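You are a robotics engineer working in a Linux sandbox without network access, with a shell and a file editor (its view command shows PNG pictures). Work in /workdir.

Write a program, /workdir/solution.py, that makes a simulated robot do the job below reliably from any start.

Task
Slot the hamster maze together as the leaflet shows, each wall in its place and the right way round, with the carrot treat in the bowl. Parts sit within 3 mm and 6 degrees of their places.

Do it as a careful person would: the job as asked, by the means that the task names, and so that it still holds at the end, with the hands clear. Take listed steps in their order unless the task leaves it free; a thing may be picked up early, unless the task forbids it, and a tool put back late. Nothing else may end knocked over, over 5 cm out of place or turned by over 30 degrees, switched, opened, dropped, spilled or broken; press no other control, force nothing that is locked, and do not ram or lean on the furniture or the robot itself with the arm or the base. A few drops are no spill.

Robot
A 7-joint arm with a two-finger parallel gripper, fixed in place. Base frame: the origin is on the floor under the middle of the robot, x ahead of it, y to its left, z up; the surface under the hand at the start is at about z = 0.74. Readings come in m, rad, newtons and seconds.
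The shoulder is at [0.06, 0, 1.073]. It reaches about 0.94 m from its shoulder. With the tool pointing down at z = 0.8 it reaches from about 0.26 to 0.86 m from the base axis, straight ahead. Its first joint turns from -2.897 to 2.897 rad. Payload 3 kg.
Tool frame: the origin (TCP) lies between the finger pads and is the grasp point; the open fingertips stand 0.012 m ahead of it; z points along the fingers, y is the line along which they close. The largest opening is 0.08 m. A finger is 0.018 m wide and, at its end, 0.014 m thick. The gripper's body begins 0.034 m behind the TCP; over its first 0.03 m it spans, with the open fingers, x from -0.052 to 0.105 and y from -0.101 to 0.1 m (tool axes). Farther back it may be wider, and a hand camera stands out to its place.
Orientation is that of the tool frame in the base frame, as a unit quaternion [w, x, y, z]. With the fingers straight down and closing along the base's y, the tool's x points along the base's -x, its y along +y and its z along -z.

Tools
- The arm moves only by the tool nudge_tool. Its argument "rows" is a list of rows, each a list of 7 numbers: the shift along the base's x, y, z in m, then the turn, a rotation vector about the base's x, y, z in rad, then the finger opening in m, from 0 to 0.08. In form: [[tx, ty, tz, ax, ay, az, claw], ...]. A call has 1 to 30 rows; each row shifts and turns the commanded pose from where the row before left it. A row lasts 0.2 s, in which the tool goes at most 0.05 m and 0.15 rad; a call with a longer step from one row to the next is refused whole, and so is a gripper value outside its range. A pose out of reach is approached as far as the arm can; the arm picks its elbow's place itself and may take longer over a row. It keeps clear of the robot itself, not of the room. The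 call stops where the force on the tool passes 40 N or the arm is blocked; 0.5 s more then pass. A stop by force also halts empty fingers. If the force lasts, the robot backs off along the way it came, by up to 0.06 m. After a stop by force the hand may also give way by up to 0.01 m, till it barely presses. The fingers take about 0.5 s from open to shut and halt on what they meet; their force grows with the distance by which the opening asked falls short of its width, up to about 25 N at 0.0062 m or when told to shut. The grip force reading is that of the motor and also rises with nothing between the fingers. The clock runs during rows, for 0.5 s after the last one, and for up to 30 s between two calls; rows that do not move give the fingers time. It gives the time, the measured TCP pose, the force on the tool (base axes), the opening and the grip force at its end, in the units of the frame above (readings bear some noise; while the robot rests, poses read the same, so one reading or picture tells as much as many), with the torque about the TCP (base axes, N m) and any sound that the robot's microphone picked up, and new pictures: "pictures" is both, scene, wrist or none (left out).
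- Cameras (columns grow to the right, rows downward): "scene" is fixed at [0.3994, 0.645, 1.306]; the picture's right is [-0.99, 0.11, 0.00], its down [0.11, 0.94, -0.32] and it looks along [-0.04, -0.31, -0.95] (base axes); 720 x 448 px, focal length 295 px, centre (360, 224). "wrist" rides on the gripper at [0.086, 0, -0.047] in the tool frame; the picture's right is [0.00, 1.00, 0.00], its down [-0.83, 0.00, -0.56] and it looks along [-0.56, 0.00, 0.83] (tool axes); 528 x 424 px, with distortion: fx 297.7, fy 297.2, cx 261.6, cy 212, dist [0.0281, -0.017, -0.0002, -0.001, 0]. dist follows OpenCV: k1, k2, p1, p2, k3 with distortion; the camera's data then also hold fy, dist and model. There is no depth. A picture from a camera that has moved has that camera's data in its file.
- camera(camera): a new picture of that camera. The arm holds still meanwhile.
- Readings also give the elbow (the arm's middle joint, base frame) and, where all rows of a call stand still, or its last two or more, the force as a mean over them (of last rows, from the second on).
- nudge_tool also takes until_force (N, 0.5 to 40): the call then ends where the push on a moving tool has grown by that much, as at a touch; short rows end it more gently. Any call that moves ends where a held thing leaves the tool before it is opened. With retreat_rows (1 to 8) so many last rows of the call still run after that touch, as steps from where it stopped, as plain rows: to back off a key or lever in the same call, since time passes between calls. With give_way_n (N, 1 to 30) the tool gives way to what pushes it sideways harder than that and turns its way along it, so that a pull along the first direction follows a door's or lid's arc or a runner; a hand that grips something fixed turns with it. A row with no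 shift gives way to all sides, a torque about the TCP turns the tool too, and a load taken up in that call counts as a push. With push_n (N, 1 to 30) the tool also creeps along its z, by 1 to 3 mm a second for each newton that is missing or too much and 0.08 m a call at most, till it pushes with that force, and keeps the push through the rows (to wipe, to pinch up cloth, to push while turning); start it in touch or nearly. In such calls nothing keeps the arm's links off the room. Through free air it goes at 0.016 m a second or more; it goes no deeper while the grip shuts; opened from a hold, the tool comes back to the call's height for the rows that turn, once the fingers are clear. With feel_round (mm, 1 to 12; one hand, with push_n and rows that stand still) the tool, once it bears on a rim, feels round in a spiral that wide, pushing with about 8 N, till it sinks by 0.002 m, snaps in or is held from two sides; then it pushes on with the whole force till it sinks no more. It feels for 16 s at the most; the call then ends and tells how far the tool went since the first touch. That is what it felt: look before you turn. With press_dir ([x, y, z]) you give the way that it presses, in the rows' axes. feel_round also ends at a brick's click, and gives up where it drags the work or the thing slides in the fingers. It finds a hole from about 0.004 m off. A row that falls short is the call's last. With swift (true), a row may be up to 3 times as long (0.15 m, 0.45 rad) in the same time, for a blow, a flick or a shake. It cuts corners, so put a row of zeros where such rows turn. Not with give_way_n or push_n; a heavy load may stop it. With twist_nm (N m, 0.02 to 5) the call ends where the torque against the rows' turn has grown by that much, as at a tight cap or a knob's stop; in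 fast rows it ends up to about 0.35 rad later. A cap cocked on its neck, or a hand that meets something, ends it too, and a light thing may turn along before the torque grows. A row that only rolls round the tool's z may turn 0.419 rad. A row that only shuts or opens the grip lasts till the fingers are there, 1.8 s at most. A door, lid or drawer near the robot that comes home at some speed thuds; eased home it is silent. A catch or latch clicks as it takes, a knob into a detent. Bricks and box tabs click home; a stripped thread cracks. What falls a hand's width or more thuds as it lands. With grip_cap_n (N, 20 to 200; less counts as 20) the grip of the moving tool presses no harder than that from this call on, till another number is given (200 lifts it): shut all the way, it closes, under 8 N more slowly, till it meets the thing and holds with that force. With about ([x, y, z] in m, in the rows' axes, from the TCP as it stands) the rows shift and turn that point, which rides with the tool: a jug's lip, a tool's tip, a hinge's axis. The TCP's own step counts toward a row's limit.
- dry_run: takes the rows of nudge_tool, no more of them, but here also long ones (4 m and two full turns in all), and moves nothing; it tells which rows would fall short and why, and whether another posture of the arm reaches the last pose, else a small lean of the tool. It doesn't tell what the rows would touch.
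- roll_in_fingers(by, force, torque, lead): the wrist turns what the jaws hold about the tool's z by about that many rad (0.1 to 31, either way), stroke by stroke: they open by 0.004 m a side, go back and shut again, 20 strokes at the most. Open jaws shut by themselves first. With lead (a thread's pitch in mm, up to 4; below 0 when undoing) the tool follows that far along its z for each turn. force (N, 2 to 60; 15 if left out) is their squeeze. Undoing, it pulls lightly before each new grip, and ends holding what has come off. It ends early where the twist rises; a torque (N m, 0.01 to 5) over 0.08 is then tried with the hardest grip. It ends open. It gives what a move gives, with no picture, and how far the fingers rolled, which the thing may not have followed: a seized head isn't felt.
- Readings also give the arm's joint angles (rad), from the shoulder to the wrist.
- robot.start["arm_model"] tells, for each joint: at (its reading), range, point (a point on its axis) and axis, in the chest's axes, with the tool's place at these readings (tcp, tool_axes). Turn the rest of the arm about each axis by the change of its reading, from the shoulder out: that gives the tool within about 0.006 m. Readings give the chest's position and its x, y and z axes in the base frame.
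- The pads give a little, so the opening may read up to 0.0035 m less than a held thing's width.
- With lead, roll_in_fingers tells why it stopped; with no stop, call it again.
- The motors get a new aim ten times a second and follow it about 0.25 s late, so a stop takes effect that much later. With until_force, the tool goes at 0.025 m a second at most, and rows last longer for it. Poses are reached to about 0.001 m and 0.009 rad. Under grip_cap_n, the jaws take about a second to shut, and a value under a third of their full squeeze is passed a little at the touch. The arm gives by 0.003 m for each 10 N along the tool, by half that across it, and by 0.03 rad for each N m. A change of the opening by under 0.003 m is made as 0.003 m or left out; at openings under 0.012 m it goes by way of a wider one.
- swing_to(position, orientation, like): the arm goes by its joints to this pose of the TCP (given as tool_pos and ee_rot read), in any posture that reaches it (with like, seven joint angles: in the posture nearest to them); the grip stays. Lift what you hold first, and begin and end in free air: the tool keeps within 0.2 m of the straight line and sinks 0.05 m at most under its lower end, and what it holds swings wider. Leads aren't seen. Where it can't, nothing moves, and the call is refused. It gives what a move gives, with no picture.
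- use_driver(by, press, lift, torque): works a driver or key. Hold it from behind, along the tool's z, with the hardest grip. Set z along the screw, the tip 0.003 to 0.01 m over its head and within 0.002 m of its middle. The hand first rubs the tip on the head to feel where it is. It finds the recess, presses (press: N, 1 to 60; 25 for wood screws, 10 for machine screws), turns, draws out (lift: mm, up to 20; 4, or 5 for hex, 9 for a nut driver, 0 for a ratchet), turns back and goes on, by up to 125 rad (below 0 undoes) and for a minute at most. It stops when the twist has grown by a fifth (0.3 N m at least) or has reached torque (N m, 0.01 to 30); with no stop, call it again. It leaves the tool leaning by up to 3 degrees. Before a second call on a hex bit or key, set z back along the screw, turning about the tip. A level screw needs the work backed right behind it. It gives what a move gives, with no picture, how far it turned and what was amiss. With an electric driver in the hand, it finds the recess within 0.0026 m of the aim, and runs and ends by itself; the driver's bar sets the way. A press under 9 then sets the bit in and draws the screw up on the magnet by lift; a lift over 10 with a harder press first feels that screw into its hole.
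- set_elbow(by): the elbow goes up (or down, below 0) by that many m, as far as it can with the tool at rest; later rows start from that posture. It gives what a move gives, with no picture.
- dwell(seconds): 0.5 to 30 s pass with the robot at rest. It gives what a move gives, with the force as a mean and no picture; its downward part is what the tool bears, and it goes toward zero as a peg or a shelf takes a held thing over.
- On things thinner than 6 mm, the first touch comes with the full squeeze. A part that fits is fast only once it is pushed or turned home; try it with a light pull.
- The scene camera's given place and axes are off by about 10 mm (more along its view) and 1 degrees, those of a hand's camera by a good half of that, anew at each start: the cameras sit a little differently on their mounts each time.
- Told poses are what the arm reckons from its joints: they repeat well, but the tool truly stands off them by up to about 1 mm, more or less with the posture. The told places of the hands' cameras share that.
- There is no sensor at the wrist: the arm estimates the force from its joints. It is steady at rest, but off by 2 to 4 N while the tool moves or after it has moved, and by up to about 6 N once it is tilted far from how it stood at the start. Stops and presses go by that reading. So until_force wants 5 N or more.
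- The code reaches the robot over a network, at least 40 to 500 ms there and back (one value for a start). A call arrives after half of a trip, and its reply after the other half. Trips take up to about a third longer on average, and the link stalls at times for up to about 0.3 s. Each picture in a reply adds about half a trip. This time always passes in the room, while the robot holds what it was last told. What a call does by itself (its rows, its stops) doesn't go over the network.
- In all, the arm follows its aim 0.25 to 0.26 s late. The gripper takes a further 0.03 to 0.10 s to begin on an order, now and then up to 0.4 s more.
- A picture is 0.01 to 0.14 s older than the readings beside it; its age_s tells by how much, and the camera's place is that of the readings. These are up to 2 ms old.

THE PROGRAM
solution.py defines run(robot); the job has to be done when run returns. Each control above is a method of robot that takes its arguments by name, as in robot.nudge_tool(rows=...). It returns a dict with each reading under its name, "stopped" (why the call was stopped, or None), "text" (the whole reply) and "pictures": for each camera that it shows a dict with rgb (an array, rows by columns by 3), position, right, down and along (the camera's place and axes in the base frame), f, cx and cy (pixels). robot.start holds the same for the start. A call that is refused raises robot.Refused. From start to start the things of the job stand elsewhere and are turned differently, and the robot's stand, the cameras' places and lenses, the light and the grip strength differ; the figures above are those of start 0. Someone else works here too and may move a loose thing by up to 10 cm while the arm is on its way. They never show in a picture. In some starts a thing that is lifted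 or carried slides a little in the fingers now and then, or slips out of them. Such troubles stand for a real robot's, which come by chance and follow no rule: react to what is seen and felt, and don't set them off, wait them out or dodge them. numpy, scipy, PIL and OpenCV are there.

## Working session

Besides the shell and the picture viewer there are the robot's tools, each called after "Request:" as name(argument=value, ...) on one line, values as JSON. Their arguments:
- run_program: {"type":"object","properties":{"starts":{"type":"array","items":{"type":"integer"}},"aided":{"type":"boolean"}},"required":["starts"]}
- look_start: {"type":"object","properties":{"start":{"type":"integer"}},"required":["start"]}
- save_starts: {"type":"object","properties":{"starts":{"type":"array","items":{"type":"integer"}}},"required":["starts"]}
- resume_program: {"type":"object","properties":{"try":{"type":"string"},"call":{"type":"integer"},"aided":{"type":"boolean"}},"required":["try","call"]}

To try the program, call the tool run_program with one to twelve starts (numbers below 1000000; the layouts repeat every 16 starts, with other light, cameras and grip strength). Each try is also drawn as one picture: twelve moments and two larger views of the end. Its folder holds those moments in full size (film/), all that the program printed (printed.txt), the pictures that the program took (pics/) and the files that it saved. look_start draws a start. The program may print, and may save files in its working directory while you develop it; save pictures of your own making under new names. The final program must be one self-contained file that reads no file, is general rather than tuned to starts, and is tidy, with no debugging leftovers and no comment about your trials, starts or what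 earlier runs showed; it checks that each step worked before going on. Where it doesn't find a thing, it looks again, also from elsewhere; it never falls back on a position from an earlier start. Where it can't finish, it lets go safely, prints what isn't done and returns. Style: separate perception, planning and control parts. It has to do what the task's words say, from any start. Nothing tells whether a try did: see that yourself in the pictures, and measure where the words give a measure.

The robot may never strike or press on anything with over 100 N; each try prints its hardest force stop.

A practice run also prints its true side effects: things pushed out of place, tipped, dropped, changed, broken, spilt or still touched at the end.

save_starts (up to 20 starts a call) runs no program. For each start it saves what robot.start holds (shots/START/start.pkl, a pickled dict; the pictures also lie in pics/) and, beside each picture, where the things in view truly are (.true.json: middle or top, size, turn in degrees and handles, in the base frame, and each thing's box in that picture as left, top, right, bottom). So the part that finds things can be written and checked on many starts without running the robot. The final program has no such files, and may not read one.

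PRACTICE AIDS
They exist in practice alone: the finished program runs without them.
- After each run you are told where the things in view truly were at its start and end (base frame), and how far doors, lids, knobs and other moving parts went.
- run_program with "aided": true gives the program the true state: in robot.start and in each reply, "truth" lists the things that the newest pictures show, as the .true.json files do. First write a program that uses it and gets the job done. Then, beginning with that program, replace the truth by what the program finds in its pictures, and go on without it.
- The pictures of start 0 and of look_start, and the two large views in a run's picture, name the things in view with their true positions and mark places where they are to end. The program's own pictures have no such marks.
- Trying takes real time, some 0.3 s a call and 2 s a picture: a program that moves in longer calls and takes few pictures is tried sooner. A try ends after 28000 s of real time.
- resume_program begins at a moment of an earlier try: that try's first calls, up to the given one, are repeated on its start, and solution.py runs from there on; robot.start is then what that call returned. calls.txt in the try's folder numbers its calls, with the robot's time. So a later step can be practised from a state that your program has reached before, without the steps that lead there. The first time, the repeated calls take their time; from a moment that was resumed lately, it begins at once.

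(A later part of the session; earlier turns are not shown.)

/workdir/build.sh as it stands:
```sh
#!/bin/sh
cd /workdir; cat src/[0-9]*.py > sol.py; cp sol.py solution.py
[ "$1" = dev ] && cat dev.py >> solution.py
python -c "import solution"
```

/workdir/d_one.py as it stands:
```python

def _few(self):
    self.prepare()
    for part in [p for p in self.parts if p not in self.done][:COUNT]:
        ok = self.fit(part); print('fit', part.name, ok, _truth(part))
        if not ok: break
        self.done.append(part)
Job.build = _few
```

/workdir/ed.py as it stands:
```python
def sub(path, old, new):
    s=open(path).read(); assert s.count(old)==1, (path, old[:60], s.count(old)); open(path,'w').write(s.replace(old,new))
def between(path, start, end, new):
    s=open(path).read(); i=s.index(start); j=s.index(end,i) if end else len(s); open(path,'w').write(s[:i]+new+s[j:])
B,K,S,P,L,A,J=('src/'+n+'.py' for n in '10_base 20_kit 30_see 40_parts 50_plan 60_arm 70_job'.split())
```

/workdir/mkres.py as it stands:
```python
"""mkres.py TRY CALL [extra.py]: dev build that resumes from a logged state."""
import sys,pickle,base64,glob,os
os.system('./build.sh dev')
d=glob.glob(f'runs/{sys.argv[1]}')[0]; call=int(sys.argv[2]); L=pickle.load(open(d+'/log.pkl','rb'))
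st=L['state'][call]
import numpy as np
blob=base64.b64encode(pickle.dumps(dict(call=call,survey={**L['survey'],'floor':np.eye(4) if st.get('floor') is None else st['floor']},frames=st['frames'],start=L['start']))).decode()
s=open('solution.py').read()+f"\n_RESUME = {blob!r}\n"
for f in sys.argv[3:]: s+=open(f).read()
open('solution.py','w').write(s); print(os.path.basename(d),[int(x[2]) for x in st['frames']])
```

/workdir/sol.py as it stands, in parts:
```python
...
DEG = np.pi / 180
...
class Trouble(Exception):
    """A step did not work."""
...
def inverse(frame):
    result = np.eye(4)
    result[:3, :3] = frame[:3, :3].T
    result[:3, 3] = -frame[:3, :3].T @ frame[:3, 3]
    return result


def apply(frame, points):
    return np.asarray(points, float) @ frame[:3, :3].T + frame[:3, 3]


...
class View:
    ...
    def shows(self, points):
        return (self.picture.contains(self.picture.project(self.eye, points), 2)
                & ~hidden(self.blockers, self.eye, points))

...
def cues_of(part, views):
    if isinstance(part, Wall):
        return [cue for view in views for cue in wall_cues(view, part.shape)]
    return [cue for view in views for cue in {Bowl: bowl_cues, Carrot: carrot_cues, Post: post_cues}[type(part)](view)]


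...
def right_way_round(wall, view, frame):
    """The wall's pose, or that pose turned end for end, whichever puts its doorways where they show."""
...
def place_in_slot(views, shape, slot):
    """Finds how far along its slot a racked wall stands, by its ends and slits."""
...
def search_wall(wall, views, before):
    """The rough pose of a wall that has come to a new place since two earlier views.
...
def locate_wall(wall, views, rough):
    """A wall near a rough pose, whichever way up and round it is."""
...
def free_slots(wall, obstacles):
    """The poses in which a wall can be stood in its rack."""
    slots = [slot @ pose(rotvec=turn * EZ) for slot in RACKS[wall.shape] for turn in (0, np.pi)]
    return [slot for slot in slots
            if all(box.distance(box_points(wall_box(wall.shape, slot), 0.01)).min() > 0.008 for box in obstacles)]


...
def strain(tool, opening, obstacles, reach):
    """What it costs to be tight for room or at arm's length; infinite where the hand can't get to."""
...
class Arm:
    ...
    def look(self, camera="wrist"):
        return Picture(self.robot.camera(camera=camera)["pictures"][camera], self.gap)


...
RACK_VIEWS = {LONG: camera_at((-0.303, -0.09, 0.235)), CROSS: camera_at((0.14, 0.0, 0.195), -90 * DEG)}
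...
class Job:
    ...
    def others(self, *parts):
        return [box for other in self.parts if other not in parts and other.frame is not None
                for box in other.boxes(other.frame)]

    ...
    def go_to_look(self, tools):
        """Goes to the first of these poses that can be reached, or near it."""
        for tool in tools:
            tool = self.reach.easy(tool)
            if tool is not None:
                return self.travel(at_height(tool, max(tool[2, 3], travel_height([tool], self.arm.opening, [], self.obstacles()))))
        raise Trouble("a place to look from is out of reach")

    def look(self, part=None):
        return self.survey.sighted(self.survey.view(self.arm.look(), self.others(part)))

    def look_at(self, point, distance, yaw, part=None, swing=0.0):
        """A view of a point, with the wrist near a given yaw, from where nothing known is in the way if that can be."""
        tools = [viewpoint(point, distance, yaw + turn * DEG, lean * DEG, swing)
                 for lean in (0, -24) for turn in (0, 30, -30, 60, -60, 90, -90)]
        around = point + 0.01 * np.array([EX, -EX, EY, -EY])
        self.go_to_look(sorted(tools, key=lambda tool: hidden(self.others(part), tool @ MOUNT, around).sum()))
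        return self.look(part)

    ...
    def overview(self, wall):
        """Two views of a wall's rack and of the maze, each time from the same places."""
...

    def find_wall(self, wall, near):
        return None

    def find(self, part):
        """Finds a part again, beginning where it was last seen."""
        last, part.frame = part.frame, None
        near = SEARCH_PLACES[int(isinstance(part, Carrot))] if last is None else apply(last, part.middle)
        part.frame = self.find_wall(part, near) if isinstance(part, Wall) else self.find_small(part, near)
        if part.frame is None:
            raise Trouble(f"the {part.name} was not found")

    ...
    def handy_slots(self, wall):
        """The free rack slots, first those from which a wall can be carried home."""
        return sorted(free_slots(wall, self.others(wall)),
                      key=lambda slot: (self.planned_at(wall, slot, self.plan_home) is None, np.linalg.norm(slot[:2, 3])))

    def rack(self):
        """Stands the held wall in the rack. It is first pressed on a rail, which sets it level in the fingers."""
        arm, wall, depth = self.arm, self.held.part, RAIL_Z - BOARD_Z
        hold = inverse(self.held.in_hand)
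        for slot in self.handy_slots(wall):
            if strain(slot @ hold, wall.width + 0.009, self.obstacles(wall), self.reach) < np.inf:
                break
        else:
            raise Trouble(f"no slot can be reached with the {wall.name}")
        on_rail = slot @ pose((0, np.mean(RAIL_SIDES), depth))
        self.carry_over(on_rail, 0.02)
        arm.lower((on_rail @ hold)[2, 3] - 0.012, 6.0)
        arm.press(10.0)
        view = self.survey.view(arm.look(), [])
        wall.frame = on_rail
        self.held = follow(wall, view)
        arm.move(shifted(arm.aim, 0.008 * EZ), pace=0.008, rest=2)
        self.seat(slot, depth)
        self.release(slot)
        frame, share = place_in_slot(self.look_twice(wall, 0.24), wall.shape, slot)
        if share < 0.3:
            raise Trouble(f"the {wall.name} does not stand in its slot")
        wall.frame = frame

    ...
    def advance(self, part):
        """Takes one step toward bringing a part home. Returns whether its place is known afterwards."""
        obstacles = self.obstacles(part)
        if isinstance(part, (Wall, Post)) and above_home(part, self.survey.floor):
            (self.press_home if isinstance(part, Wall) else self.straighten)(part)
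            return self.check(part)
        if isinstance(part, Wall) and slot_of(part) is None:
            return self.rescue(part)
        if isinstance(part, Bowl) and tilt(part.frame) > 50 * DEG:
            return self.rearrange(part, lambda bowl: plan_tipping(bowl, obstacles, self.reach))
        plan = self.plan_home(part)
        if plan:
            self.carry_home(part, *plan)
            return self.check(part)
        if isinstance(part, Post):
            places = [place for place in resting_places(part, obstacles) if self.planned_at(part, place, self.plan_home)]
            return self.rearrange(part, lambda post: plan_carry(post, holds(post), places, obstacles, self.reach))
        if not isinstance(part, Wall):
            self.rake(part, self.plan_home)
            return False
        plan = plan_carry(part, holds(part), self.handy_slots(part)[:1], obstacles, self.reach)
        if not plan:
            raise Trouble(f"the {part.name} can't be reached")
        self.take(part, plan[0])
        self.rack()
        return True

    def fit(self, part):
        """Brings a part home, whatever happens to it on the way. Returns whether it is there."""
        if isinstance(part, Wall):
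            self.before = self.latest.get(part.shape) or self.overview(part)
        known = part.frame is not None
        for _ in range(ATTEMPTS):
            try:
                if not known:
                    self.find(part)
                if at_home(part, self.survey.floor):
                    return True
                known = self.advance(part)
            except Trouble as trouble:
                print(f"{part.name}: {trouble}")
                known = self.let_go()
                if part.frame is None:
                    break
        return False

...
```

```bash
cd /workdir && cat > e.py <<'EOF'
from ed import *
between(J, '    def find_wall(self, wall, near):', '    def find(self, part):', '''    def find_wall(self, wall):
        """Looks for a wall, first in the free rack slots and then wherever its paint newly shows."""
        self.go_to_look([RACK_VIEWS[wall.shape]])
        rack_view, views = self.look(wall), self.overview(wall)
        for slot in free_slots(wall, self.others(wall))[::2]:
            frame, share = place_in_slot([rack_view] + views, wall.shape, slot)
            if share > 0.4:
                return right_way_round(wall, rack_view, frame)
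        rough = search_wall(wall, views, self.before)
        close = [self.look_at(apply(rough, wall.middle), 0.27, 30 * DEG, wall, swing * DEG) for swing in (-22, 22)]
        frame, share = locate_wall(wall, views + close, rough)
        return frame if share > 0.45 else None

''')
sub(J, 'self.find_wall(part, near)', 'self.find_wall(part)')
sub(J, '''        if isinstance(part, Wall):
            self.before = self.latest.get(part.shape) or self.overview(part)
        known = part''', '''        known = part''')
sub(J, '''        obstacles = self.obstacles(part)
        if isinstance(part, (Wall, Post)) and above_home''', '''        if isinstance(part, Wall):
            self.before = self.latest.get(part.shape) or self.overview(part)
        obstacles = self.obstacles(part)
        if isinstance(part, (Wall, Post)) and above_home''')
sub(J, '''        hold = inverse(self.held.in_hand)
        for slot in self.handy_slots(wall):
            if strain(slot @ hold, wall.width + 0.009, self.obstacles(wall), self.reach) < np.inf:
                break
        else:
            raise Trouble(f"no slot can be reached with the {wall.name}")
''', '''        for in_hand, slot in product((self.held.in_hand, self.held.gripped), self.handy_slots(wall)):
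            self.held.in_hand, hold = in_hand, inverse(in_hand)
            if strain(slot @ hold, wall.width + 0.009, self.obstacles(wall), self.reach) < np.inf:
                break
        else:
            raise Trouble(f"no slot can be reached with the {wall.name}")
''')
EOF
python e.py && echo "_wrap(globals(), 'search_wall', lambda w, r, *a: _log(f' search pic{len(_LOG)-1} {_p(w, r)}'))
_wrap(globals(), 'locate_wall', lambda w, r, *a: _log(f' locate pic{len(_LOG)-1} {r[1]:.2f} {_p(w, r[0])}'))" >> dev.py && cat > dc.py <<'EOF'
COUNT = 1
EOF
python mkres.py 021_start102 68 d_one.py dc.py; sed -n '/== blue/,$p' runs/021_start105/log.txt | cut -c1-190 | head -70
```

```text
021_start102 [1, 1, 0, 0, 0, 0, 0, 0, 0, 0, 0, 0, 0]
== blue long wall (call 67)
   #68 nudge t119 at[-63.5 -67.7 300. ] off[ 0.3  0.3 -0.6] [-0.2 -0.4 -0.4] F[-0.7 -0.6 -0.2] gap 24.0 q3 -0.24 
   #70 nudge t122 at[-238.3   38.5  308.2] off[ 0.2  0.3 -0.4] [ 0.1  0.  -0.4] F[ 0.1 -0.2  1. ] gap 24.0 q3 -0.13 
 overview pics 27 28
 take c[-302.8  -39.    25. ] yaw 0.0 roll 0.0 pitch -0.0 hold [40.  0. 62.] lean -0 
   #72 nudge t127 at[-262.7  -38.9   87.5] off[ 0.1  0.1 -0.5] [ 0.1 -0.  -0.3] F[ 0.4 -1.3  0.2] gap 24.0 q3 0.14 
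   #73 nudge t130 at[-263.2  -39.1   45.1] off[-0.4 -0.1 -0.9] [ 0.1 -0.  -0.3] F[1.9 0.6 0.9] gap 24.0 q3 0.13 
   #74 nudge t131 at[-263.1  -39.4   45.2] off[-0.3 -0.4 -0.8] [ 0.  -0.2  0.1] F[ 2.1 -0.7 -0. ] gap 4.0 q3 0.13 
   #76 nudge t133 at[-263.1  -38.6   60.4] off[-0.3  0.4 -0.6] [ 0.2 -0.1 -0.3] F[-0.1 -1.4 -2. ] gap 4.0 q3 0.13 
   #77 nudge t137 at[40.3 41.4 91. ] off[ 0.7  0.4 -0.6] [ 0.1  0.  -0.3] F[ 0.4 -1.6 -0.5] gap 4.0 q3 0.01 
  pic30 measure 0.96 True slid [0.2 0.  0.1] [0.  0.2 0. ]
  sight c[ 0.7 41.8 70.5] yaw -0.3 roll 0.2 pitch -0.2 
   #79 nudge t140 at[39.2 40.3 64.8] off[ 0.2 -0.1 -1.1] [ 0.1  0.1 -0.2] F[-0.3 -0.6  0.2] gap 4.0 q3 -0.00 
  pic31 measure 0.96 True slid [0.3 0.  0.2] [0.  0.3 0. ]
  sight c[-0.3 40.6 44.5] yaw 0.1 roll 0.0 pitch 0.0 
   #81 nudge t141 at[40.  40.8 65.8] off[ 0.7  0.1 -0.7] [ 0.2  0.1 -0.1] F[ 0.6 -1.1 -1.1] gap 4.0 q3 -0.00 
  pic32 measure 0.96 True slid [0.3 0.  0.2] [0.  0.3 0. ]
  sight c[ 0.6 41.2 45.5] yaw 0.1 roll 0.0 pitch 0.0 
   #83 nudge t143 at[39.2 40.5 66. ] off[0.6 0.  0.1] [0.2 0.2 0. ] F[ 1.  -1.8 -0.5] gap 4.0 q3 -0.00 
   #84 nudge t146 at[41.3 40.9 52.4] off[2.7 0.5 7.8] [0.3 0.6 0. ] F[ 4.2 -2.1  1.3] gap 4.0 q3 0.01 TOUCH
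  pic33 measure 0.97 True slid [-1.6  0.  -1.1] [ 0.  -1.5  0. ]
  sight c[ 1.2 41.1 33.9] yaw 0.1 roll 0.0 pitch 2.2 
  rises [10.  -0.3]
   #86 nudge t149 at[41.3 40.8 52.4] off[-1.5 -0.1  0. ] [-0.1 -0.3  0. ] F[ 2.1 -1.5  5.1] gap 4.0 q3 0.00 
   #87 nudge t150 at[41.2 40.9 52.4] off[-0.1  0.1  7.8] [-0.1 -0.   0. ] F[-0.2 -2.8  2.4] gap 4.0 q3 0.01 TOUCH
  pic34 measure 0.96 True slid [-1.9  0.  -1.3] [ 0.  -1.8  0. ]
  sight c[ 1.3 41.1 33.8] yaw -0.0 roll -0.2 pitch 2.2 
  rises [ 9.8 -0.2]
   #89 nudge t153 at[40.5 40.8 72.4] off[-0.7 -0.1 -0.2] [-0. -0. -0.] F[ 0.2 -0.4 -1.8] gap 4.0 q3 0.01 
  pic35 measure 0.97 True slid [-1.9  0.  -1.3] [ 0.  -1.8  0. ]
  sight c[ 0.3 40.9 53.5] yaw -0.0 roll -0.2 pitch 2.1 
   #91 nudge t154 at[39.3 40.3 66. ] off[-0.9 -0.7  0.3] [ 0.2  0.2 -0.2] F[ 0.4 -0.9  0.6] gap 4.0 q3 -0.01 
  pic36 measure 0.98 True slid [-1.9  0.  -1.3] [ 0.  -1.8  0. ]
  sight c[-0.  40.7 45.9] yaw -0.1 roll 0.1 pitch 0.2 
   #93 nudge t156 at[39.8 41.3 64.9] off[-0.3 -0.1 -0. ] [ 0.  -0.4 -0.3] F[ 0.2 -1.9  1. ] gap 4.0 q3 -0.02 
  pic37 measure 0.98 True slid [-1.9  0.  -1.3] [ 0.  -1.8  0. ]
  sight c[ 0.6 41.8 44.2] yaw -0.1 roll -0.1 pitch -0.5 
   #95 nudge t158 at[38.8 40.8 65. ] off[-0.9  0.3 -0.4] [ 0.2 -0.2 -0.4] F[0.9 0.6 0.3] gap 4.0 q3 -0.01 
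   #96 nudge t161 at[41.3 40.9 52.7] off[1.6 0.3 8.1] [-0.   0.3 -0.3] F[ 4.8 -1.1  1.6] gap 4.0 q3 -0.00 TOUCH
  pic38 measure 0.97 True slid [-3.5  0.  -2.4] [ 0.  -3.3  0. ]
  sight c[ 1.1 41.1 33.7] yaw 0.1 roll 0.1 pitch 2.1 
  rises [ 9.6 -0.2]
   #98 nudge t164 at[41.3 40.6 52.6] off[-1.5 -0.3 -0.1] [ 0.1 -0.2 -0. ] F[ 2.7 -1.5  2.9] gap 4.0 q3 -0.01 
   #99 nudge t165 at[41.4 40.7 52.6] off[0.1 0.1 8. ] [ 0.  -0.1  0. ] F[ 0.9 -2.   2.6] gap 4.0 q3 -0.01 TOUCH
  pic39 measure 0.97 True slid [-3.7  0.  -2.6] [ 0.  -3.5  0. ]
  sight c[ 1.1 40.9 33.5] yaw 0.0 roll 0.1 pitch 2.0 
  rises [ 9.3 -0.2]
   #101 nudge t168 at[40.7 40.4 72.7] off[-0.6 -0.3 -0.1] [ 0.  -0.1  0. ] F[ 0.1 -1.   2.6] gap 4.0 q3 -0.00 
  pic40 measure 0.97 True slid [-3.7  0.  -2.6] [ 0.  -3.5  0. ]
  sight c[ 0.8 40.6 53.5] yaw 0.0 roll 0.1 pitch 1.9 
   #103 nudge t169 at[39.3 41.1 65.2] off[-0.6 -0.7 -0.4] [ 0.3 -0.1  0. ] F[-0.7 -2.8 -0.9] gap 4.0 q3 -0.03 
  pic41 measure 0.98 True slid [-3.7  0.  -2.6] [ 0.  -3.5  0. ]
  sight c[ 0.1 41.6 45. ] yaw -0.0 roll 0.3 pitch -0.0 
   #105 nudge t171 at[39.3 41.2 65.3] off[-0.5 -0.9 -0.3] [-0.  0. -0.] F[-1.  -2.3 -0.7] gap 4.0 q3 -0.02 
  pic42 measure 0.98 True slid [-3.7  0.  -2.6] [ 0.  -3.5  0. ]
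  sight c[-0.1 41.5 45.1] yaw -0.0 roll -0.4 pitch 0.2 
   #107 nudge t173 at[38.8 42.2 65.3] off[-1.1  0.  -0.3] [-0.1 -0.2 -0.1] F[ 0.5 -1.6 -0.3] gap 4.0 q3 -0.03 
   #108 nudge t176 at[41.3 41.5 52.2] off[ 1.5 -0.7  7.6] [-0.4  0.2 -0.1] F[ 2.4 -2.3  0.8] gap 4.0 q3 -0.02 TOUCH
  pic43 measure 0.99 True slid [-5.6  0.  -4. ] [ 0.  -5.4  0. ]
  sight c[ 1.3 41.4 33.3] yaw 0.1 roll -0.4 pitch 1.9 
  rises [ 8.8 -0.1]
   #110 nudge t178 at[41.2 41.8 52.2] off[-1.6  0.4 -0. ] [-0.1 -0.1  0.1] F[ 2.5 -3.9  4.9] gap 4.0 q3 -0.02 
   #111 nudge t180 at[41.4 41.5 52.1] off[ 0.1 -0.3  7.5] [ 0.1 -0.2  0. ] F[ 0.2 -1.3  1.7] gap 4.0 q3 -0.02 TOUCH
  pic44 measure 0.99 True slid [-5.9  0.  -4.3] [ 0.  -5.7  0. ]
  sight c[ 1.  41.3 33.1] yaw 0.1 roll -0.3 pitch 1.9 
  rises [ 8.5 -0.2]
   #113 nudge t182 at[41.  41.8 72.4] off[-0.3  0.2  0.1] [ 0.4  0.2 -0.1] F[ 0.2 -0.4  0.5] gap 4.0 q3 -0.02 
  pic45 measure 0.98 True slid [-5.9  0.  -4.3] [ 0.  -5.7  0. ]
  sight c[ 1.4 41.7 53.6] yaw 0.1 roll 0.1 pitch 2.0 
   #115 nudge t184 at[38.2 39.9 65.3] off[-1.  -0.2  0.2] [0.7 0.2 0.1] F[0.7 1.3 0.4] gap 4.0 q3 -0.04 
```

Request:
resume_program(try="021_start102", call=68)

```text
start 102: the program ran to its end; ended at 326 s after 154 calls; force stops 0; side effects: none; picture: runs/023_start102/film.png
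truly, at the start (base frame, m): green long wall middle [0.424, 0.531, 0.79], turned -45.0 degrees; yellow long wall middle [0.494, 0.602, 0.79], turned -45.0 degrees; blue long wall middle [0.388, 0.496, 0.79], turned -45.0 degrees; brown long wall middle [0.459, 0.566, 0.79], turned -45.0 degrees; brown cross wall middle [0.804, 0.158, 0.784], turned -45.0 degrees; red cross wall middle [0.868, 0.094, 0.784], turned -45.0 degrees; white cross wall middle [0.772, 0.189, 0.784], turned -45.0 degrees; pink cross wall middle [0.836, 0.126, 0.784], turned -45.0 degrees; brown cross wall middle [0.899, 0.062, 0.784], turned -45.0 degrees; green marker post middle [0.298, 0.486, 0.809], turned -45.0 degrees; red marker post middle [0.341, 0.444, 0.809], turned -45.0 degrees; treat bowl middle [0.317, 0.345, 0.757], turned 131.0 degrees; carrot treat middle [0.622, 0.081, 0.756], turned 142.0 degrees
truly, at the end (base frame, m): green long wall middle [0.341, 0.614, 0.79], turned -45.0 degrees; yellow long wall middle [0.494, 0.602, 0.79], turned -45.0 degrees; blue long wall middle [0.659, 0.338, 0.794], turned -45.0 degrees; brown long wall middle [0.459, 0.566, 0.79], turned -45.0 degrees; brown cross wall middle [0.804, 0.158, 0.784], turned -45.0 degrees; red cross wall middle [0.868, 0.094, 0.784], turned -45.0 degrees; white cross wall middle [0.772, 0.19, 0.784], turned -45.0 degrees; pink cross wall middle [0.836, 0.126, 0.784], turned -45.0 degrees; green marker post middle [0.298, 0.486, 0.809], turned -45.0 degrees; red marker post middle [0.341, 0.444, 0.809], turned -45.0 degrees; treat bowl middle [0.659, 0.211, 0.766], turned 172.0 degrees; carrot treat middle [0.658, 0.211, 0.765], turned 133.0 degrees; hamster maze work board middle [0.606, 0.313, 0.752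], turned -45.0 degrees; maze floor middle [0.63, 0.309, 0.757], turned -45.0 degrees; leaflet middle [0.834, 0.507, 0.873], turned -49.0 degrees
#79 blue long wall: it slid in the fingers
#175 blue long wall: it slid in the fingers
#194 blue long wall: the blue long wall does not stand in its slot
#222 fit blue long wall True 
#222 Not in place: brown long wall, green long wall, yellow long wall, white cross wall, red cross wall, brown cross wall, brown cross wall, pink cross wall, red post, green post.
calls [154] pics 58 real 470
```

```bash
cd /workdir && grep -v "sight c\|measure 0.9" runs/023_start102/log.txt | cut -c1-170 | head -120
```

```text
== blue long wall (call 68)
   #69 nudge t112 at[-63.7 -67.9 300.9] off[0.1 0.1 0.3] [ 0.1 -0.4 -0. ] F[ 0.1 -1.1  0.3] gap 23.8 q3 -0.42 
   #71 nudge t115 at[-237.2   23.5  308.9] off[0.1 0.3 0.3] [ 0.  -0.5 -0. ] F[ 0.4 -1.   0.4] gap 23.8 q3 -0.36 
 overview pics 0 1
 take c[-302.9  -39.    25. ] yaw 0.0 roll 0.0 pitch -0.0 hold [40.  0. 62.] lean -0 
   #73 nudge t119 at[-263.2  -39.2   87.9] off[-0.3 -0.2 -0.1] [ 0.3 -0.4 -0. ] F[-0.3 -0.8  1.2] gap 23.8 q3 -0.06 
   #74 nudge t122 at[-262.6  -38.9   46.2] off[0.3 0.1 0.2] [ 0.3 -0.4 -0. ] F[ 0.  -2.   0.5] gap 23.8 q3 -0.05 
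   #75 nudge t123 at[-262.6  -39.3   46.3] off[ 0.3 -0.3  0.3] [ 0.1 -0.2 -0.2] F[-0.1 -3.   0.6] gap 4.0 q3 -0.05 
   #77 nudge t124 at[-262.6  -38.9   61.1] off[0.3 0.1 0.1] [ 0.3 -0.4 -0. ] F[-0.3 -1.4 -1.2] gap 4.0 q3 -0.04 
   #78 nudge t129 at[40.5 41.  92.5] off[ 0.1 -0.   0.3] [ 0.3 -0.2 -0.4] F[-1.1 -2.3  0.8] gap 3.6 q3 -0.15 
  pic3 measure 0.09 False slid [0. 0. 0.] [0. 0. 0.]
>> blue long wall: it slid in the fingers
 rack
   #80 nudge t134 at[-262.3  -34.2  110.3] off[ 0.2 -0.4  0.1] [ 0.5 -0.1 -0.1] F[-0.7 -0.8  1.3] gap 3.6 q3 -0.07 
   #81 nudge t136 at[-263.   -33.6   83.7] off[-0.5  0.2 35.5] [ 0.5 -0.1 -0.1] F[ 0.1 -1.3 -0.6] gap 3.6 q3 -0.05 TOUCH
   #82 nudge t139 at[-263.2  -33.1   83.4] off[-0.2  0.5 -0.3] [-0.1 -0.2  0.1] F[-3.1 -2.7  9.9] gap 3.6 q3 -0.06 
   #84 nudge t140 at[-263.1  -34.    86.3] off[ 0.1 -0.8 -1.1] [0.1 0.1 0. ] F[-0.8 -1.7 -2. ] gap 3.6 q3 -0.05 
   #86 nudge t142 at[-263.4  -39.2   87.8] off[ 0.5 -0.8 -0.4] [-0.   0.  -0.1] F[-0.4 -1.2 -0.6] gap 3.6 q3 -0.05 
   #88 nudge t144 at[-263.3  -39.1   87.8] off[ 0.9 -0.4 -0.1] [-0.  -0.2 -0.2] F[-0.4 -1.2 -0.6] gap 3.6 q3 -0.05 
   #90 nudge t145 at[-263.6  -39.3   86.4] off[ 0.8 -0.3 -1.1] [-0.2  0.1 -0.4] F[-0.1 -0.6  0.2] gap 3.6 q3 -0.05 
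   #91 nudge t148 at[-264.   -39.3   69.3] off[ 0.5 -0.2  5.1] [ 0.  -0.2 -0.2] F[-0.2 -0.8  2.1] gap 3.6 q3 -0.04 TOUCH
  rises [-0.4  0. ]
   #93 nudge t150 at[-264.1  -39.2   69.3] off[-0.1  0.1 -0. ] [ 0.1 -0.1  0. ] F[-0.1 -0.8  1.2] gap 13.7 q3 -0.04 
   #94 nudge t152 at[-263.8  -39.6  108.9] off[ 0.2 -0.3 -0.4] [ 0.1 -0.1  0. ] F[-0.2 -1.5 -0.7] gap 13.7 q3 -0.04 
   #95 nudge t154 at[-280.5  -95.3  180.6] off[ 0.2  0.4 -0.2] [ 0.1  0.2 -0. ] F[-1.4  0.7 -0.3] gap 13.7 q3 -0.07 
   #97 nudge t157 at[-281.2   17.8  180.4] off[-0.3  0.  -0.4] [ 0.2 -0.1  0.2] F[-0.4 -1.3  0.7] gap 13.7 q3 -0.04 
 in slot pic10 0.30 [-307.8  -39.   -16. ]
   #99 nudge t161 at[-64.1 -68.4 300.7] off[-0.3 -0.5  0.1] [0.  0.  0.1] F[-0.2 -1.6  0.5] gap 13.7 q3 -0.29 
   #101 nudge t164 at[-237.2   22.9  308.4] off[ 0.1 -0.2 -0.2] [ 0.1  0.1 -0.1] F[ 0.8 -1.3  0. ] gap 13.7 q3 -0.24 
 overview pics 11 12
 take c[-307.8  -39.    25. ] yaw 0.0 roll 0.0 pitch -0.0 hold [50.  0. 62.] lean -0 
   #103 nudge t169 at[-257.9  -39.    88. ] off[-0.1  0.   0. ] [-0.1  0.1  0.4] F[-0.3 -1.3 -0.2] gap 23.4 q3 0.06 
   #104 nudge t172 at[-258.1  -38.8   45.2] off[-0.3  0.2 -0.8] [-0.  -0.   0.4] F[-0.8 -0.4  1.8] gap 23.4 q3 0.06 
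   #105 nudge t172 at[-258.1  -38.8   45.3] off[-0.3  0.2 -0.7] [-0.1  0.1 -0.1] F[-0.9 -0.4  2. ] gap 4.0 q3 0.06 
   #107 nudge t174 at[-257.8  -39.2   61. ] off[ 0.1 -0.2  0. ] [-0.  -0.   0.4] F[-0.4 -1.4 -0.9] gap 4.0 q3 0.07 
   #108 nudge t178 at[50.1 40.8 90.5] off[-0.  -0.2 -0.7] [ 0.  -0.2 -0.2] F[-0.6 -1.2  0. ] gap 4.0 q3 -0.05 
   #110 nudge t180 at[50.3 41.5 65.4] off[ 0.2 -0.  -0.5] [0.  0.1 0.2] F[ 0.3 -0.6  0.6] gap 4.0 q3 -0.04 
   #112 nudge t182 at[50.2 41.  65.3] off[ 0.5 -0.1 -0.4] [ 0.1 -0.2  0.1] F[ 0.3 -2.1  1. ] gap 4.0 q3 -0.04 
   #114 nudge t183 at[49.2 40.6 65.2] off[-0.3 -0.6 -0.5] [ 0.1  0.  -0. ] F[ 0.1 -0.7  0.6] gap 4.0 q3 -0.04 
   #115 nudge t186 at[49.6 41.5 60.3] off[ 0.1  0.3 16.1] [ 0.2 -0.2  0.1] F[-0.5 -0.9  0.4] gap 4.0 q3 -0.04 TOUCH
  rises [ 8.7 12.3]
   #117 nudge t188 at[49.7 41.6 59.7] off[ 0.1  0.1 -0.6] [-0.  -0.5 -0.1] F[-1.1 -1.7  4.1] gap 4.0 q3 -0.04 
   #118 nudge t190 at[49.2 41.2 58.2] off[-0.5 -0.4 14.1] [0.1 0.1 0. ] F[-0.7 -0.6  2.5] gap 4.0 q3 -0.04 TOUCH
  rises [ 1.2 12.3]
   #120 nudge t191 at[48.5 40.7 61.2] off[ 0.5 -0.6 -1. ] [0.1 0.7 0. ] F[ 0.5 -1.6 -0.7] gap 4.0 q3 -0.03 
   #121 nudge t193 at[48.2 41.3 57.7] off[ 0.3  0.1 13.6] [-0.1 -0.   0.1] F[-1.1 -0.4  1.2] gap 4.0 q3 -0.04 TOUCH
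  rises [ 0.6 12.3]
   #123 nudge t195 at[47.  41.2 61.3] off[-0.  -0.1 -0.4] [-0.2  0.5 -0.2] F[-0.8 -1.2  0.1] gap 4.0 q3 -0.03 
   #124 nudge t196 at[47.2 41.4 57.8] off[ 0.1  0.1 13.8] [-0.2  0.3 -0.2] F[ 0.5 -1.9  1.7] gap 4.0 q3 -0.03 TOUCH
  rises [ 1.1 12.2]
   #126 nudge t198 at[47.  41.3 76. ] off[-0.2 -0.1 -0.7] [0.1 0.1 0. ] F[-0.8 -1.2  0.3] gap 4.0 q3 -0.03 
   #128 nudge t200 at[50.2 41.2 65.6] off[-0.   0.1 -0.3] [ 0.4  0.4 -0. ] F[-0.1 -1.6  0.1] gap 4.0 q3 0.00 
   #130 nudge t202 at[50.4 40.3 65.2] off[ 0.5 -0.7 -0.4] [0.3 0.2 0.3] F[-0.1 -1.1  0.7] gap 4.0 q3 -0.00 
   #132 nudge t203 at[49.9 40.9 65.4] off[ 0.3 -0.9 -0.1] [0.2 0.1 0.3] F[ 0.3 -2.1  0.3] gap 4.0 q3 -0.00 
   #133 nudge t205 at[48.7 41.8 60.5] off[-0.9 -0.  16.4] [ 0.3 -0.1  0.2] F[-1.6 -0.3  0.6] gap 4.0 q3 -0.00 TOUCH
  rises [ 9.3 12.2]
   #135 nudge t208 at[49.6 42.1 60. ] off[ 0.8  0.3 -0.5] [-0.2 -0.1  0.1] F[-3.2 -2.6  4.1] gap 4.0 q3 -0.00 
   #136 nudge t209 at[49.8 42.  59.5] off[ 0.2 -0.1 15.5] [-0.1 -0.   0. ] F[ 0.2 -3.6  1.3] gap 4.0 q3 0.00 TOUCH
  rises [ 6.4 12.2]
   #138 nudge t211 at[48.2 41.2 63.1] off[-0.4 -0.8 -0.4] [ 0.4  0.8 -0. ] F[-0.4 -0.8 -1. ] gap 4.0 q3 0.01 
   #139 nudge t213 at[48.5 41.6 58.8] off[-0.1 -0.4 14.8] [ 0.4  0.5 -0.1] F[-0.1 -1.2 -0.1] gap 4.0 q3 0.01 TOUCH
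  rises [ 4.3 12.3]
   #141 nudge t214 at[47.2 41.1 63.3] off[-0.1 -0.5  0.5] [ 0.1  0.  -0. ] F[-0.4 -0.8 -0.8] gap 4.0 q3 0.01 
   #142 nudge t216 at[47.3 41.4 58.3] off[-0.1 -0.1 14.4] [-0.  -0.3  0. ] F[-1.1 -2.   2.1] gap 4.0 q3 0.01 TOUCH
  rises [ 2.6 12.2]
   #144 nudge t218 at[47.2 41.2 75. ] off[-0.  -0.3 -0.7] [ 0.1  0.1 -0. ] F[-1.6 -1.6 -0.7] gap 4.0 q3 0.01 
   #146 nudge t220 at[50.5 42.  65.2] off[ 0.4 -0.1 -0.6] [ 0.1  0.3 -0. ] F[-2.1 -1.1  0.6] gap 4.0 q3 0.03 
  pic29 measure 0.89 True slid [4.6 0.  3.1] [0.  4.1 0. ]
   #148 nudge t221 at[49.4 41.5 65.4] off[-0.  -0.5 -0.3] [ 0.1  0.5 -0.1] F[-1.3 -1.6  1.1] gap 4.0 q3 0.03 
  pic30 measure 0.89 True slid [4.7 0.  3.2] [0.  4.2 0. ]
   #150 nudge t223 at[49.9 42.  65.1] off[ 0.1 -0.4 -0.4] [ 0.1  0.6 -0.2] F[-0.6 -1.9  0.1] gap 4.0 q3 0.03 
   #151 nudge t225 at[49.7 42.7 61. ] off[-0.2  0.3 17.1] [-0.5 -0.  -0.1] F[ 0.5 -1.9  0.6] gap 4.0 q3 0.03 TOUCH
  pic31 measure 0.89 True slid [4.7 0.  3.2] [0.  4.2 0. ]
  rises [10.1 12.3]
   #153 nudge t227 at[50.3 42.5 60.7] off[ 0.6 -0.2 -0.3] [ 0.5  0.1 -0.1] F[-2.1 -3.9  4.9] gap 4.0 q3 0.03 
   #154 nudge t229 at[50.4 42.5 60.5] off[ 0.1  0.  16.6] [-0.3  0.   0. ] F[-0.2 -2.2  1.6] gap 4.0 q3 0.03 TOUCH
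  rises [ 9.7 12.3]
   #156 nudge t231 at[49.9 42.4 70.6] off[-0.6 -0.1 -0.2] [ 0.1  0.  -0. ] F[-0.8 -1.1 -0.8] gap 4.0 q3 0.03 
   #158 nudge t232 at[50.3 40.4 65.3] off[-0.1 -0.4 -0.1] [0.1 0.2 0.1] F[-0.4 -0.1  1.2] gap 4.0 q3 0.04 
  pic34 measure 0.89 True slid [4.7 0.  3.1] [0.  4.2 0. ]
   #160 nudge t234 at[49.8 41.3 65.3] off[-0.3  0.3  0.2] [0.  0.3 0.2] F[ 0.4 -1.3  0.5] gap 4.0 q3 0.04 
  pic35 measure 0.89 True slid [4.7 0.  3.1] [0.  4.2 0. ]
   #162 nudge t235 at[50.2 40.6 64.4] off[ 0.1  0.3 -0.5] [0.1 0.1 0.2] F[-0.6 -1.6  1.8] gap 4.0 q3 0.04 
   #163 nudge t237 at[50.5 40.4 61.6] off[ 0.3  0.1 17.8] [0.1 0.6 0.1] F[-0.6 -1.6  2.2] gap 4.0 q3 0.04 TOUCH
  pic36 measure 0.89 True slid [4.6 0.  3.1] [0.  4.1 0. ]
  rises [13.1 12.2]
   #165 nudge t240 at[49.4 40.8 60.2] off[-1.1  0.4 -1.4] [ 0.3 -1.  -0.1] F[ 0.3 -1.8  4.8] gap 4.0 q3 0.04 
   #166 nudge t242 at[48.9 40.9 58. ] off[-0.6  0.1 14.1] [-0.1  0.1  0. ] F[-1.7  0.6  1.9] gap 4.0 q3 0.04 TOUCH
  pic37 measure 0.81 True slid [6.5 0.  4.4] [0.  5.7 0. ]
  rises [ 1.5 12.3]
   #168 nudge t243 at[48.2 40.3 60.6] off[ 0.6 -0.6 -1.4] [ 0.2  0.6 -0. ] F[ 0.  -1.7 -0.9] gap 4.0 q3 0.05 
   #169 nudge t245 at[48.5 41.1 57.9] off[ 0.8  0.1 14. ] [-0.1  0.3  0. ] F[-1.7 -1.3  2.2] gap 4.0 q3 0.04 TOUCH
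  pic38 measure 0.78 True slid [6.6 0.  4.6] [0.  5.9 0. ]
  rises [ 1.7 12.2]
   #171 nudge t246 at[47.2 40.8 61.5] off[-0.1 -0.3 -0.4] [ 0.2  0.2 -0. ] F[ 0.2  1.1 -0.3] gap 4.0 q3 0.05 
   #172 nudge t248 at[47.3 40.8 57.6] off[ 0.1 -0.3 13.7] [ 0.1 -0.2  0.1] F[ 0.8 -0.7  3. ] gap 4.0 q3 0.05 TOUCH
  pic39 measure 0.77 True slid [6.8 0.  4.8] [0.  6.1 0. ]
  rises [ 0.5 12.2]
   #174 nudge t250 at[47.3 39.5 77. ] off[-0.  -1.3 -0.1] [-0.2  0.5  0.4] F[-0.1 -2.  -0.8] gap 4.0 q3 0.06 
  pic40 measure 0.72 False slid [6.8 0.  4.8] [0.  6.1 0. ]
>> blue long wall: it slid in the fingers
 rack
   #176 nudge t255 at[-253.3  -34.   108.5] off[-0.3 -0.2 -0.4] [-0.2  0.3  0.3] F[-0.8 -2.   1.4] gap 4.0 q3 0.21 
   #177 nudge t259 at[-252.8  -33.6   59.1] off[ 0.2  0.2 12.2] [-0.2  0.3  0.3] F[ 0.  -1.4  1. ] gap 4.0 q3 0.20 TOUCH
   #178 nudge t261 at[-252.8  -33.5   59.1] off[-0.   0.1 -0. ] [ 0.2 -0.  -0.1] F[ 0.2 -2.9 11. ] gap 4.0 q3 0.20 
   #180 nudge t263 at[-253.   -34.    62.2] off[-0.2 -0.5 -0.9] [-0.1  0.1  0.1] F[ 0.2 -1.8 -0.5] gap 4.0 q3 0.21 
   #182 nudge t265 at[-252.2  -39.6   63.3] off[ 0.1 -1.1 -0.7] [0.  0.2 0.1] F[-1.  -0.6 -0.4] gap 4.0 q3 0.21 
   #184 nudge t266 at[-252.6  -38.8   63.2] off[-0.  -0.6 -0.7] [-0.   0.3 -0.1] F[-0.6 -0.9  0.7] gap 4.0 q3 0.21 
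   #186 nudge t268 at[-252.5  -39.3   63.1] off[-0.  -0.4 -0.8] [-0.2  0.2  0.1] F[-0.8 -1.1  0.4] gap 4.0 q3 0.21 
   #187 nudge t271 at[-252.7  -38.9   45.1] off[-0.2  0.   4.9] [-0.1  0.1 -0.2] F[-0.3 -1.4  2.3] gap 4.0 q3 0.20 TOUCH
  rises [-0.5 -0.2]
   #189 nudge t272 at[-252.7  -38.9   45.1] off[0. 0. 0.] [0. 0. 0.] F[-0.6 -1.8  1.2] gap 13.0 q3 0.20 
   #190 nudge t274 at[-252.8  -39.3   84.3] off[-0.2 -0.4 -0.8] [-0. -0.  0.] F[-0.4 -0.8 -0.8] gap 13.0 q3 0.22 
   #191 nudge t276 at[-280.9  -96.4  180.5] off[-0.1 -0.7 -0.3] [-0.   0.   0.3] F[-0.3 -0.6  0.7] gap 13.0 q3 0.20 
   #193 nudge t279 at[-281.3   17.1  180.4] off[-0.5 -0.6 -0.4] [ 0.  -0.1  0. ] F[-0.6 -1.6 -0.2] gap 13.0 q3 0.22 
 in slot pic47 0.29 [-297.5  -39.   -16. ]
>> blue long wall: the blue long wall does not stand in its slot
   #195 nudge t281 at[-281.4   17.1  180.4] off[-0.6 -0.6 -0.4] [ 0.  -0.1  0. ] F[-0.6 -1.6 -0.2] gap 33.1 q3 0.22 
   #196 nudge t282 at[-281.4   17.1  180.4] off[-0.6 -0.6 -0.4] [ 0.  -0.1  0. ] F[-0.6 -1.6 -0.2] gap 33.1 q3 0.22 
   #197 nudge t286 at[-302.6   -4.6  186.9] off[ 0.4 -0.4 -0.3] [-0.1  0.2  0.1] F[-0.6 -0.2  0.5] gap 33.1 q3 -0.02 
```

View /workdir/runs/023_start102/film.png

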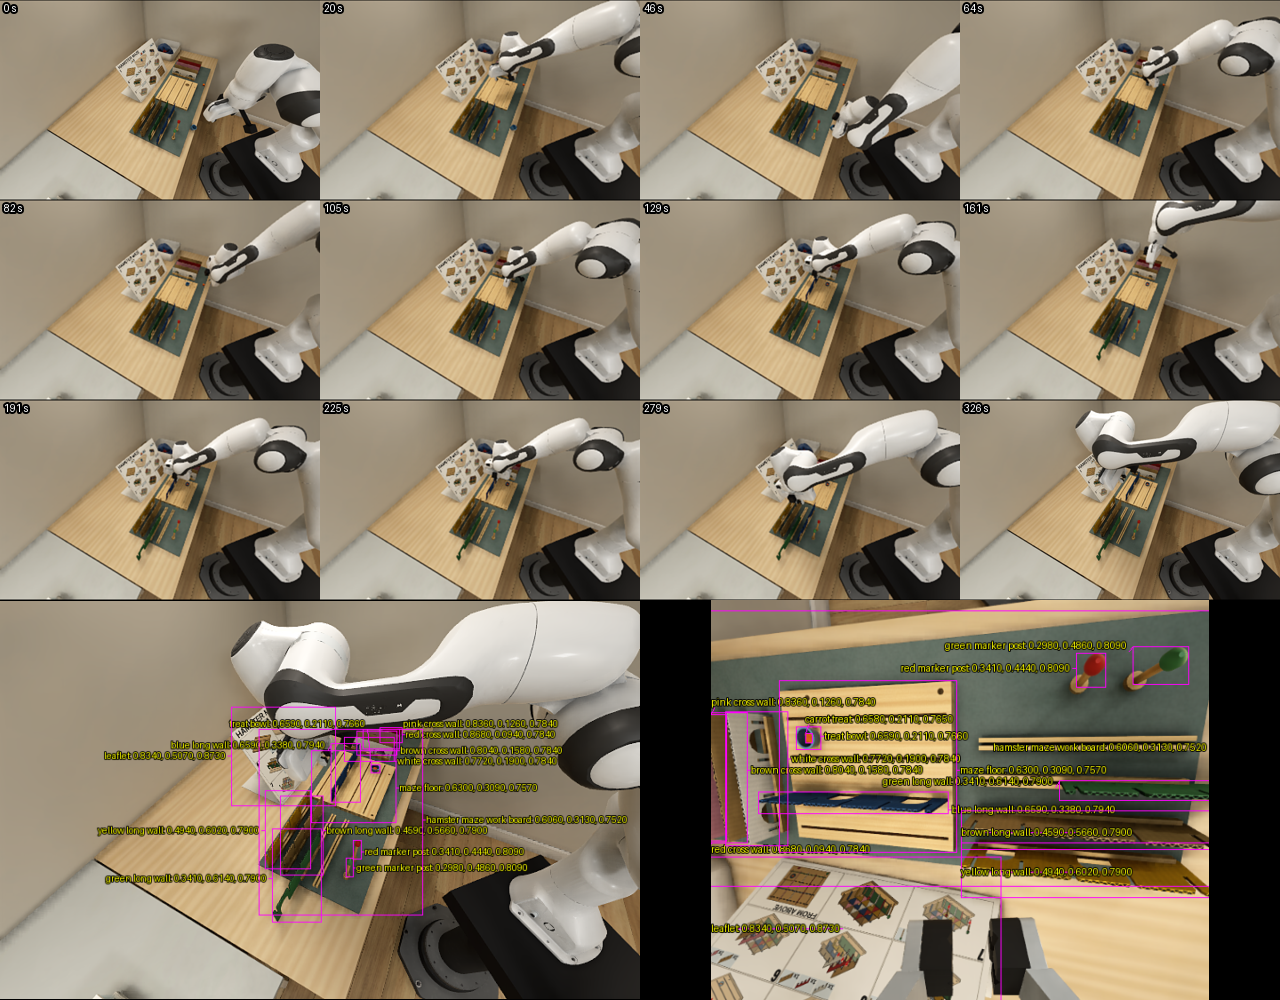

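```bash
cd /workdir && sed -n '/#197/,$p' runs/023_start102/log.txt | grep -v "nudge" | cut -c1-170; ls *.py | tr '\n' ' '; cat t_cf2.py | head -30; cat tl.py
```

```text
 overview pics 49 50
 in slot pic50 0.51 [-297.9  -39.   -16. ]
 found pic50 c[-297.9  -39.    25. ] yaw 0.0 roll 0.0 pitch -0.0 
 take c[-297.9  -39.    25. ] yaw 0.0 roll 0.0 pitch -0.0 hold [40.  0. 62.] lean -0 
  pic52 measure 0.97 True slid [-0.1  0.   0.1] [0.  0.1 0. ]
  sight c[-0.9 40.  70.4] yaw 0.3 roll 0.2 pitch -0.1 
  pic53 measure 0.97 True slid [-0.2  0.  -0. ] [0. 0. 0.]
  sight c[ 0.1 41.1 44.3] yaw -0.2 roll 0.2 pitch 0.0 
  pic54 measure 0.97 True slid [-0.2  0.   0.1] [0.  0.1 0. ]
  sight c[ 0.  40.9 45.5] yaw -0.2 roll -0.5 pitch 0.2 
  pic55 measure 0.96 True slid [0.1 0.  0.2] [0.  0.3 0. ]
  sight c[-0.1 41.5 25.9] yaw -0.2 roll 0.1 pitch -1.0 
  rises [-5.4 -0.9]
 overview pics 56 57
 confirm pic57 blue long wall 0.58 c[ 0.1 41.1 28.8] yaw 0.1 roll 0.5 pitch -0.0 
>> fit blue long wall True 
>> Not in place: brown long wall, green long wall, yellow long wall, white cross wall, red cross wall, brown cross wall, brown cross wall, pink cross wall, red post, gree
d1.py d2.py d_one.py d_x.py dc.py dev.py dev_drop.py dev_look.py dev_wall.py e.py ed.py geo.py mkres.py mont.py sol.py solution.py t_b.py t_bowl.py t_bowl2.py t_c.py t_car.py t_car2.py t_cf2.py t_conf.py t_fw.py t_gx.py t_held.py t_lay.py t_mv.py t_obj.py t_ov.py t_plan.py t_post.py t_post2.py t_post3.py t_rail.py t_reach.py t_slide.py t_surv.py t_track.py t_true.py t_x.py tl.py xlib.py xsetup.py from tl import *
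import re
def load(f):
    R=Run.__new__(Run); R.dir=f; d=pickle.load(open(f+'/log.pkl','rb')); R.log=d['log']; R.sv=Survey.__new__(Survey); R.sv.floor=np.eye(4); R.sv.__dict__.update(d['survey']); return R
if __name__=='__main__':
  for f in sorted(glob.glob('runs/021_start*')):
    txt=open(f+'/log.txt').read(); ms=list(re.finditer(r'confirm pic(\d+) (red|green) post (\S+) c\[(.*?)\]',txt))
    if not ms: continue
    R=load(f)
    for m in ms:
        k=int(m.group(1)); i=11 if m.group(2)=='red' else 12; part=R.parts(k)[i]
        views=[R.sv.sighted(R.view(j,i)) for j in (k-1,k)]; cues=cues_of(part,views); frame=part.home
        leaning=[frame@pose(rotvec=l*DEG) for l in grid(np.arange(-4,4.1,.5),np.arange(-4,4.1,.5),[0])]
        out=[]
        for zs in ([0],range(4,14,2)):
            st=likeliest(cues,leaning,np.outer(zs,MM*EZ),4)
            fr,sh=fit_pose(cues,st,(.0005,.0005,.0005 if zs==[0] else .004,.03,.03,0),np.zeros(3))
            out.append(f"{sh:.2f} {(apply(fr,part.middle)-apply(frame,part.middle))*1000}")
        print(f[-3:],m.group(2)[0],m.group(3),m.group(4)[-6:],'|',*out)
import pickle,json,glob,time,sys,numpy as np
from sol import *
from PIL import Image
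np.set_printoptions(precision=2,suppress=True,linewidth=170)
LAY={0:(-127,-614,-45),1:(-127,-714,-45),2:(-127,-564,-90),3:(-177,-664,-45),4:(-277,-664,-45),5:(-227,-664,-45),6:(-227,-664,-45),7:(-177,-664,-45),8:(-227,-664,-45),9:(-127,-614,-45),10:(-177,-614,-45),11:(-127,-614,-45),12:(-127,-664,-45),13:(-77,-614,-90),14:(-227,-614,-45),15:(-127,-614,-45)}
def trueboard(i):
    x,y,a=LAY[i%16]; return pose((0,0,.765),a*DEG*EZ)@pose((-x*MM,-y*MM,0))
def err(T,ref=np.eye(4)):
    d,r=difference(inverse(ref)@T,np.eye(4)); return np.r_[d*1000,r/DEG]
class Run:
    def __init__(s,name):
        s.dir=glob.glob(f'/workdir/runs/{name}*')[0]; d=pickle.load(open(s.dir+'/log.pkl','rb')); s.log=d['log']
        s.sv=Survey.__new__(Survey); s.sv.floor=np.eye(4); s.sv.__dict__.update(d['survey']); s.start=int(s.dir.split('start')[-1].split('_')[0])
    def pic(s,k):
        e=s.log[k]; p=dict(list(e['pictures'].values())[0]); p['rgb']=cv2.imdecode(p['rgb'],1); return Picture(p,e['gap'])
    def parts(s,k):
        P=leaflet_parts()
        for p,(n,f) in zip(P,s.log[k]['frames']): p.frame=f
        return P
    def view(s,k,but=None):
        P=s.parts(k); return s.sv.view(s.pic(k),[b for i,p in enumerate(P) if p.frame is not None and i!=but for b in p.boxes(p.frame)])
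    def truth(s,k,name):
        return [dict(t,c=apply(inverse(s.sv.board),t['centre'])*1000) for t in s.log[k]['truth'] or [] if name in t['name']]
def sheet(ims,out='v/a.png',cols=3,scale=1):
    ims=[cv2.resize(np.clip(i,0,255).astype(np.uint8),None,fx=scale,fy=scale,interpolation=cv2.INTER_CUBIC if scale>1 else cv2.INTER_AREA) for i in ims]
    h=max(i.shape[0] for i in ims); w=max(i.shape[1] for i in ims); M=np.zeros((h*(-(-len(ims)//cols)),w*min(cols,len(ims)),3),np.uint8)
    for k,i in enumerate(ims): M[k//cols*h:k//cols*h+i.shape[0],k%cols*w:k%cols*w+i.shape[1]]=i if i.ndim==3 else i[...,None]
    Image.fromarray(M).save(out)
def dots(view,pts,im=None,col=(255,0,255),scale=1):
    im=cv2.resize(view.picture.rgb,None,fx=scale,fy=scale,interpolation=cv2.INTER_CUBIC) if im is None else im
    for x,y in (view.picture.project(view.eye,pts)+.5)*scale-.5:
        if 0<=x<im.shape[1]-1 and 0<=y<im.shape[0]-1: im[int(round(y)),int(round(x))]=col
    return im
```

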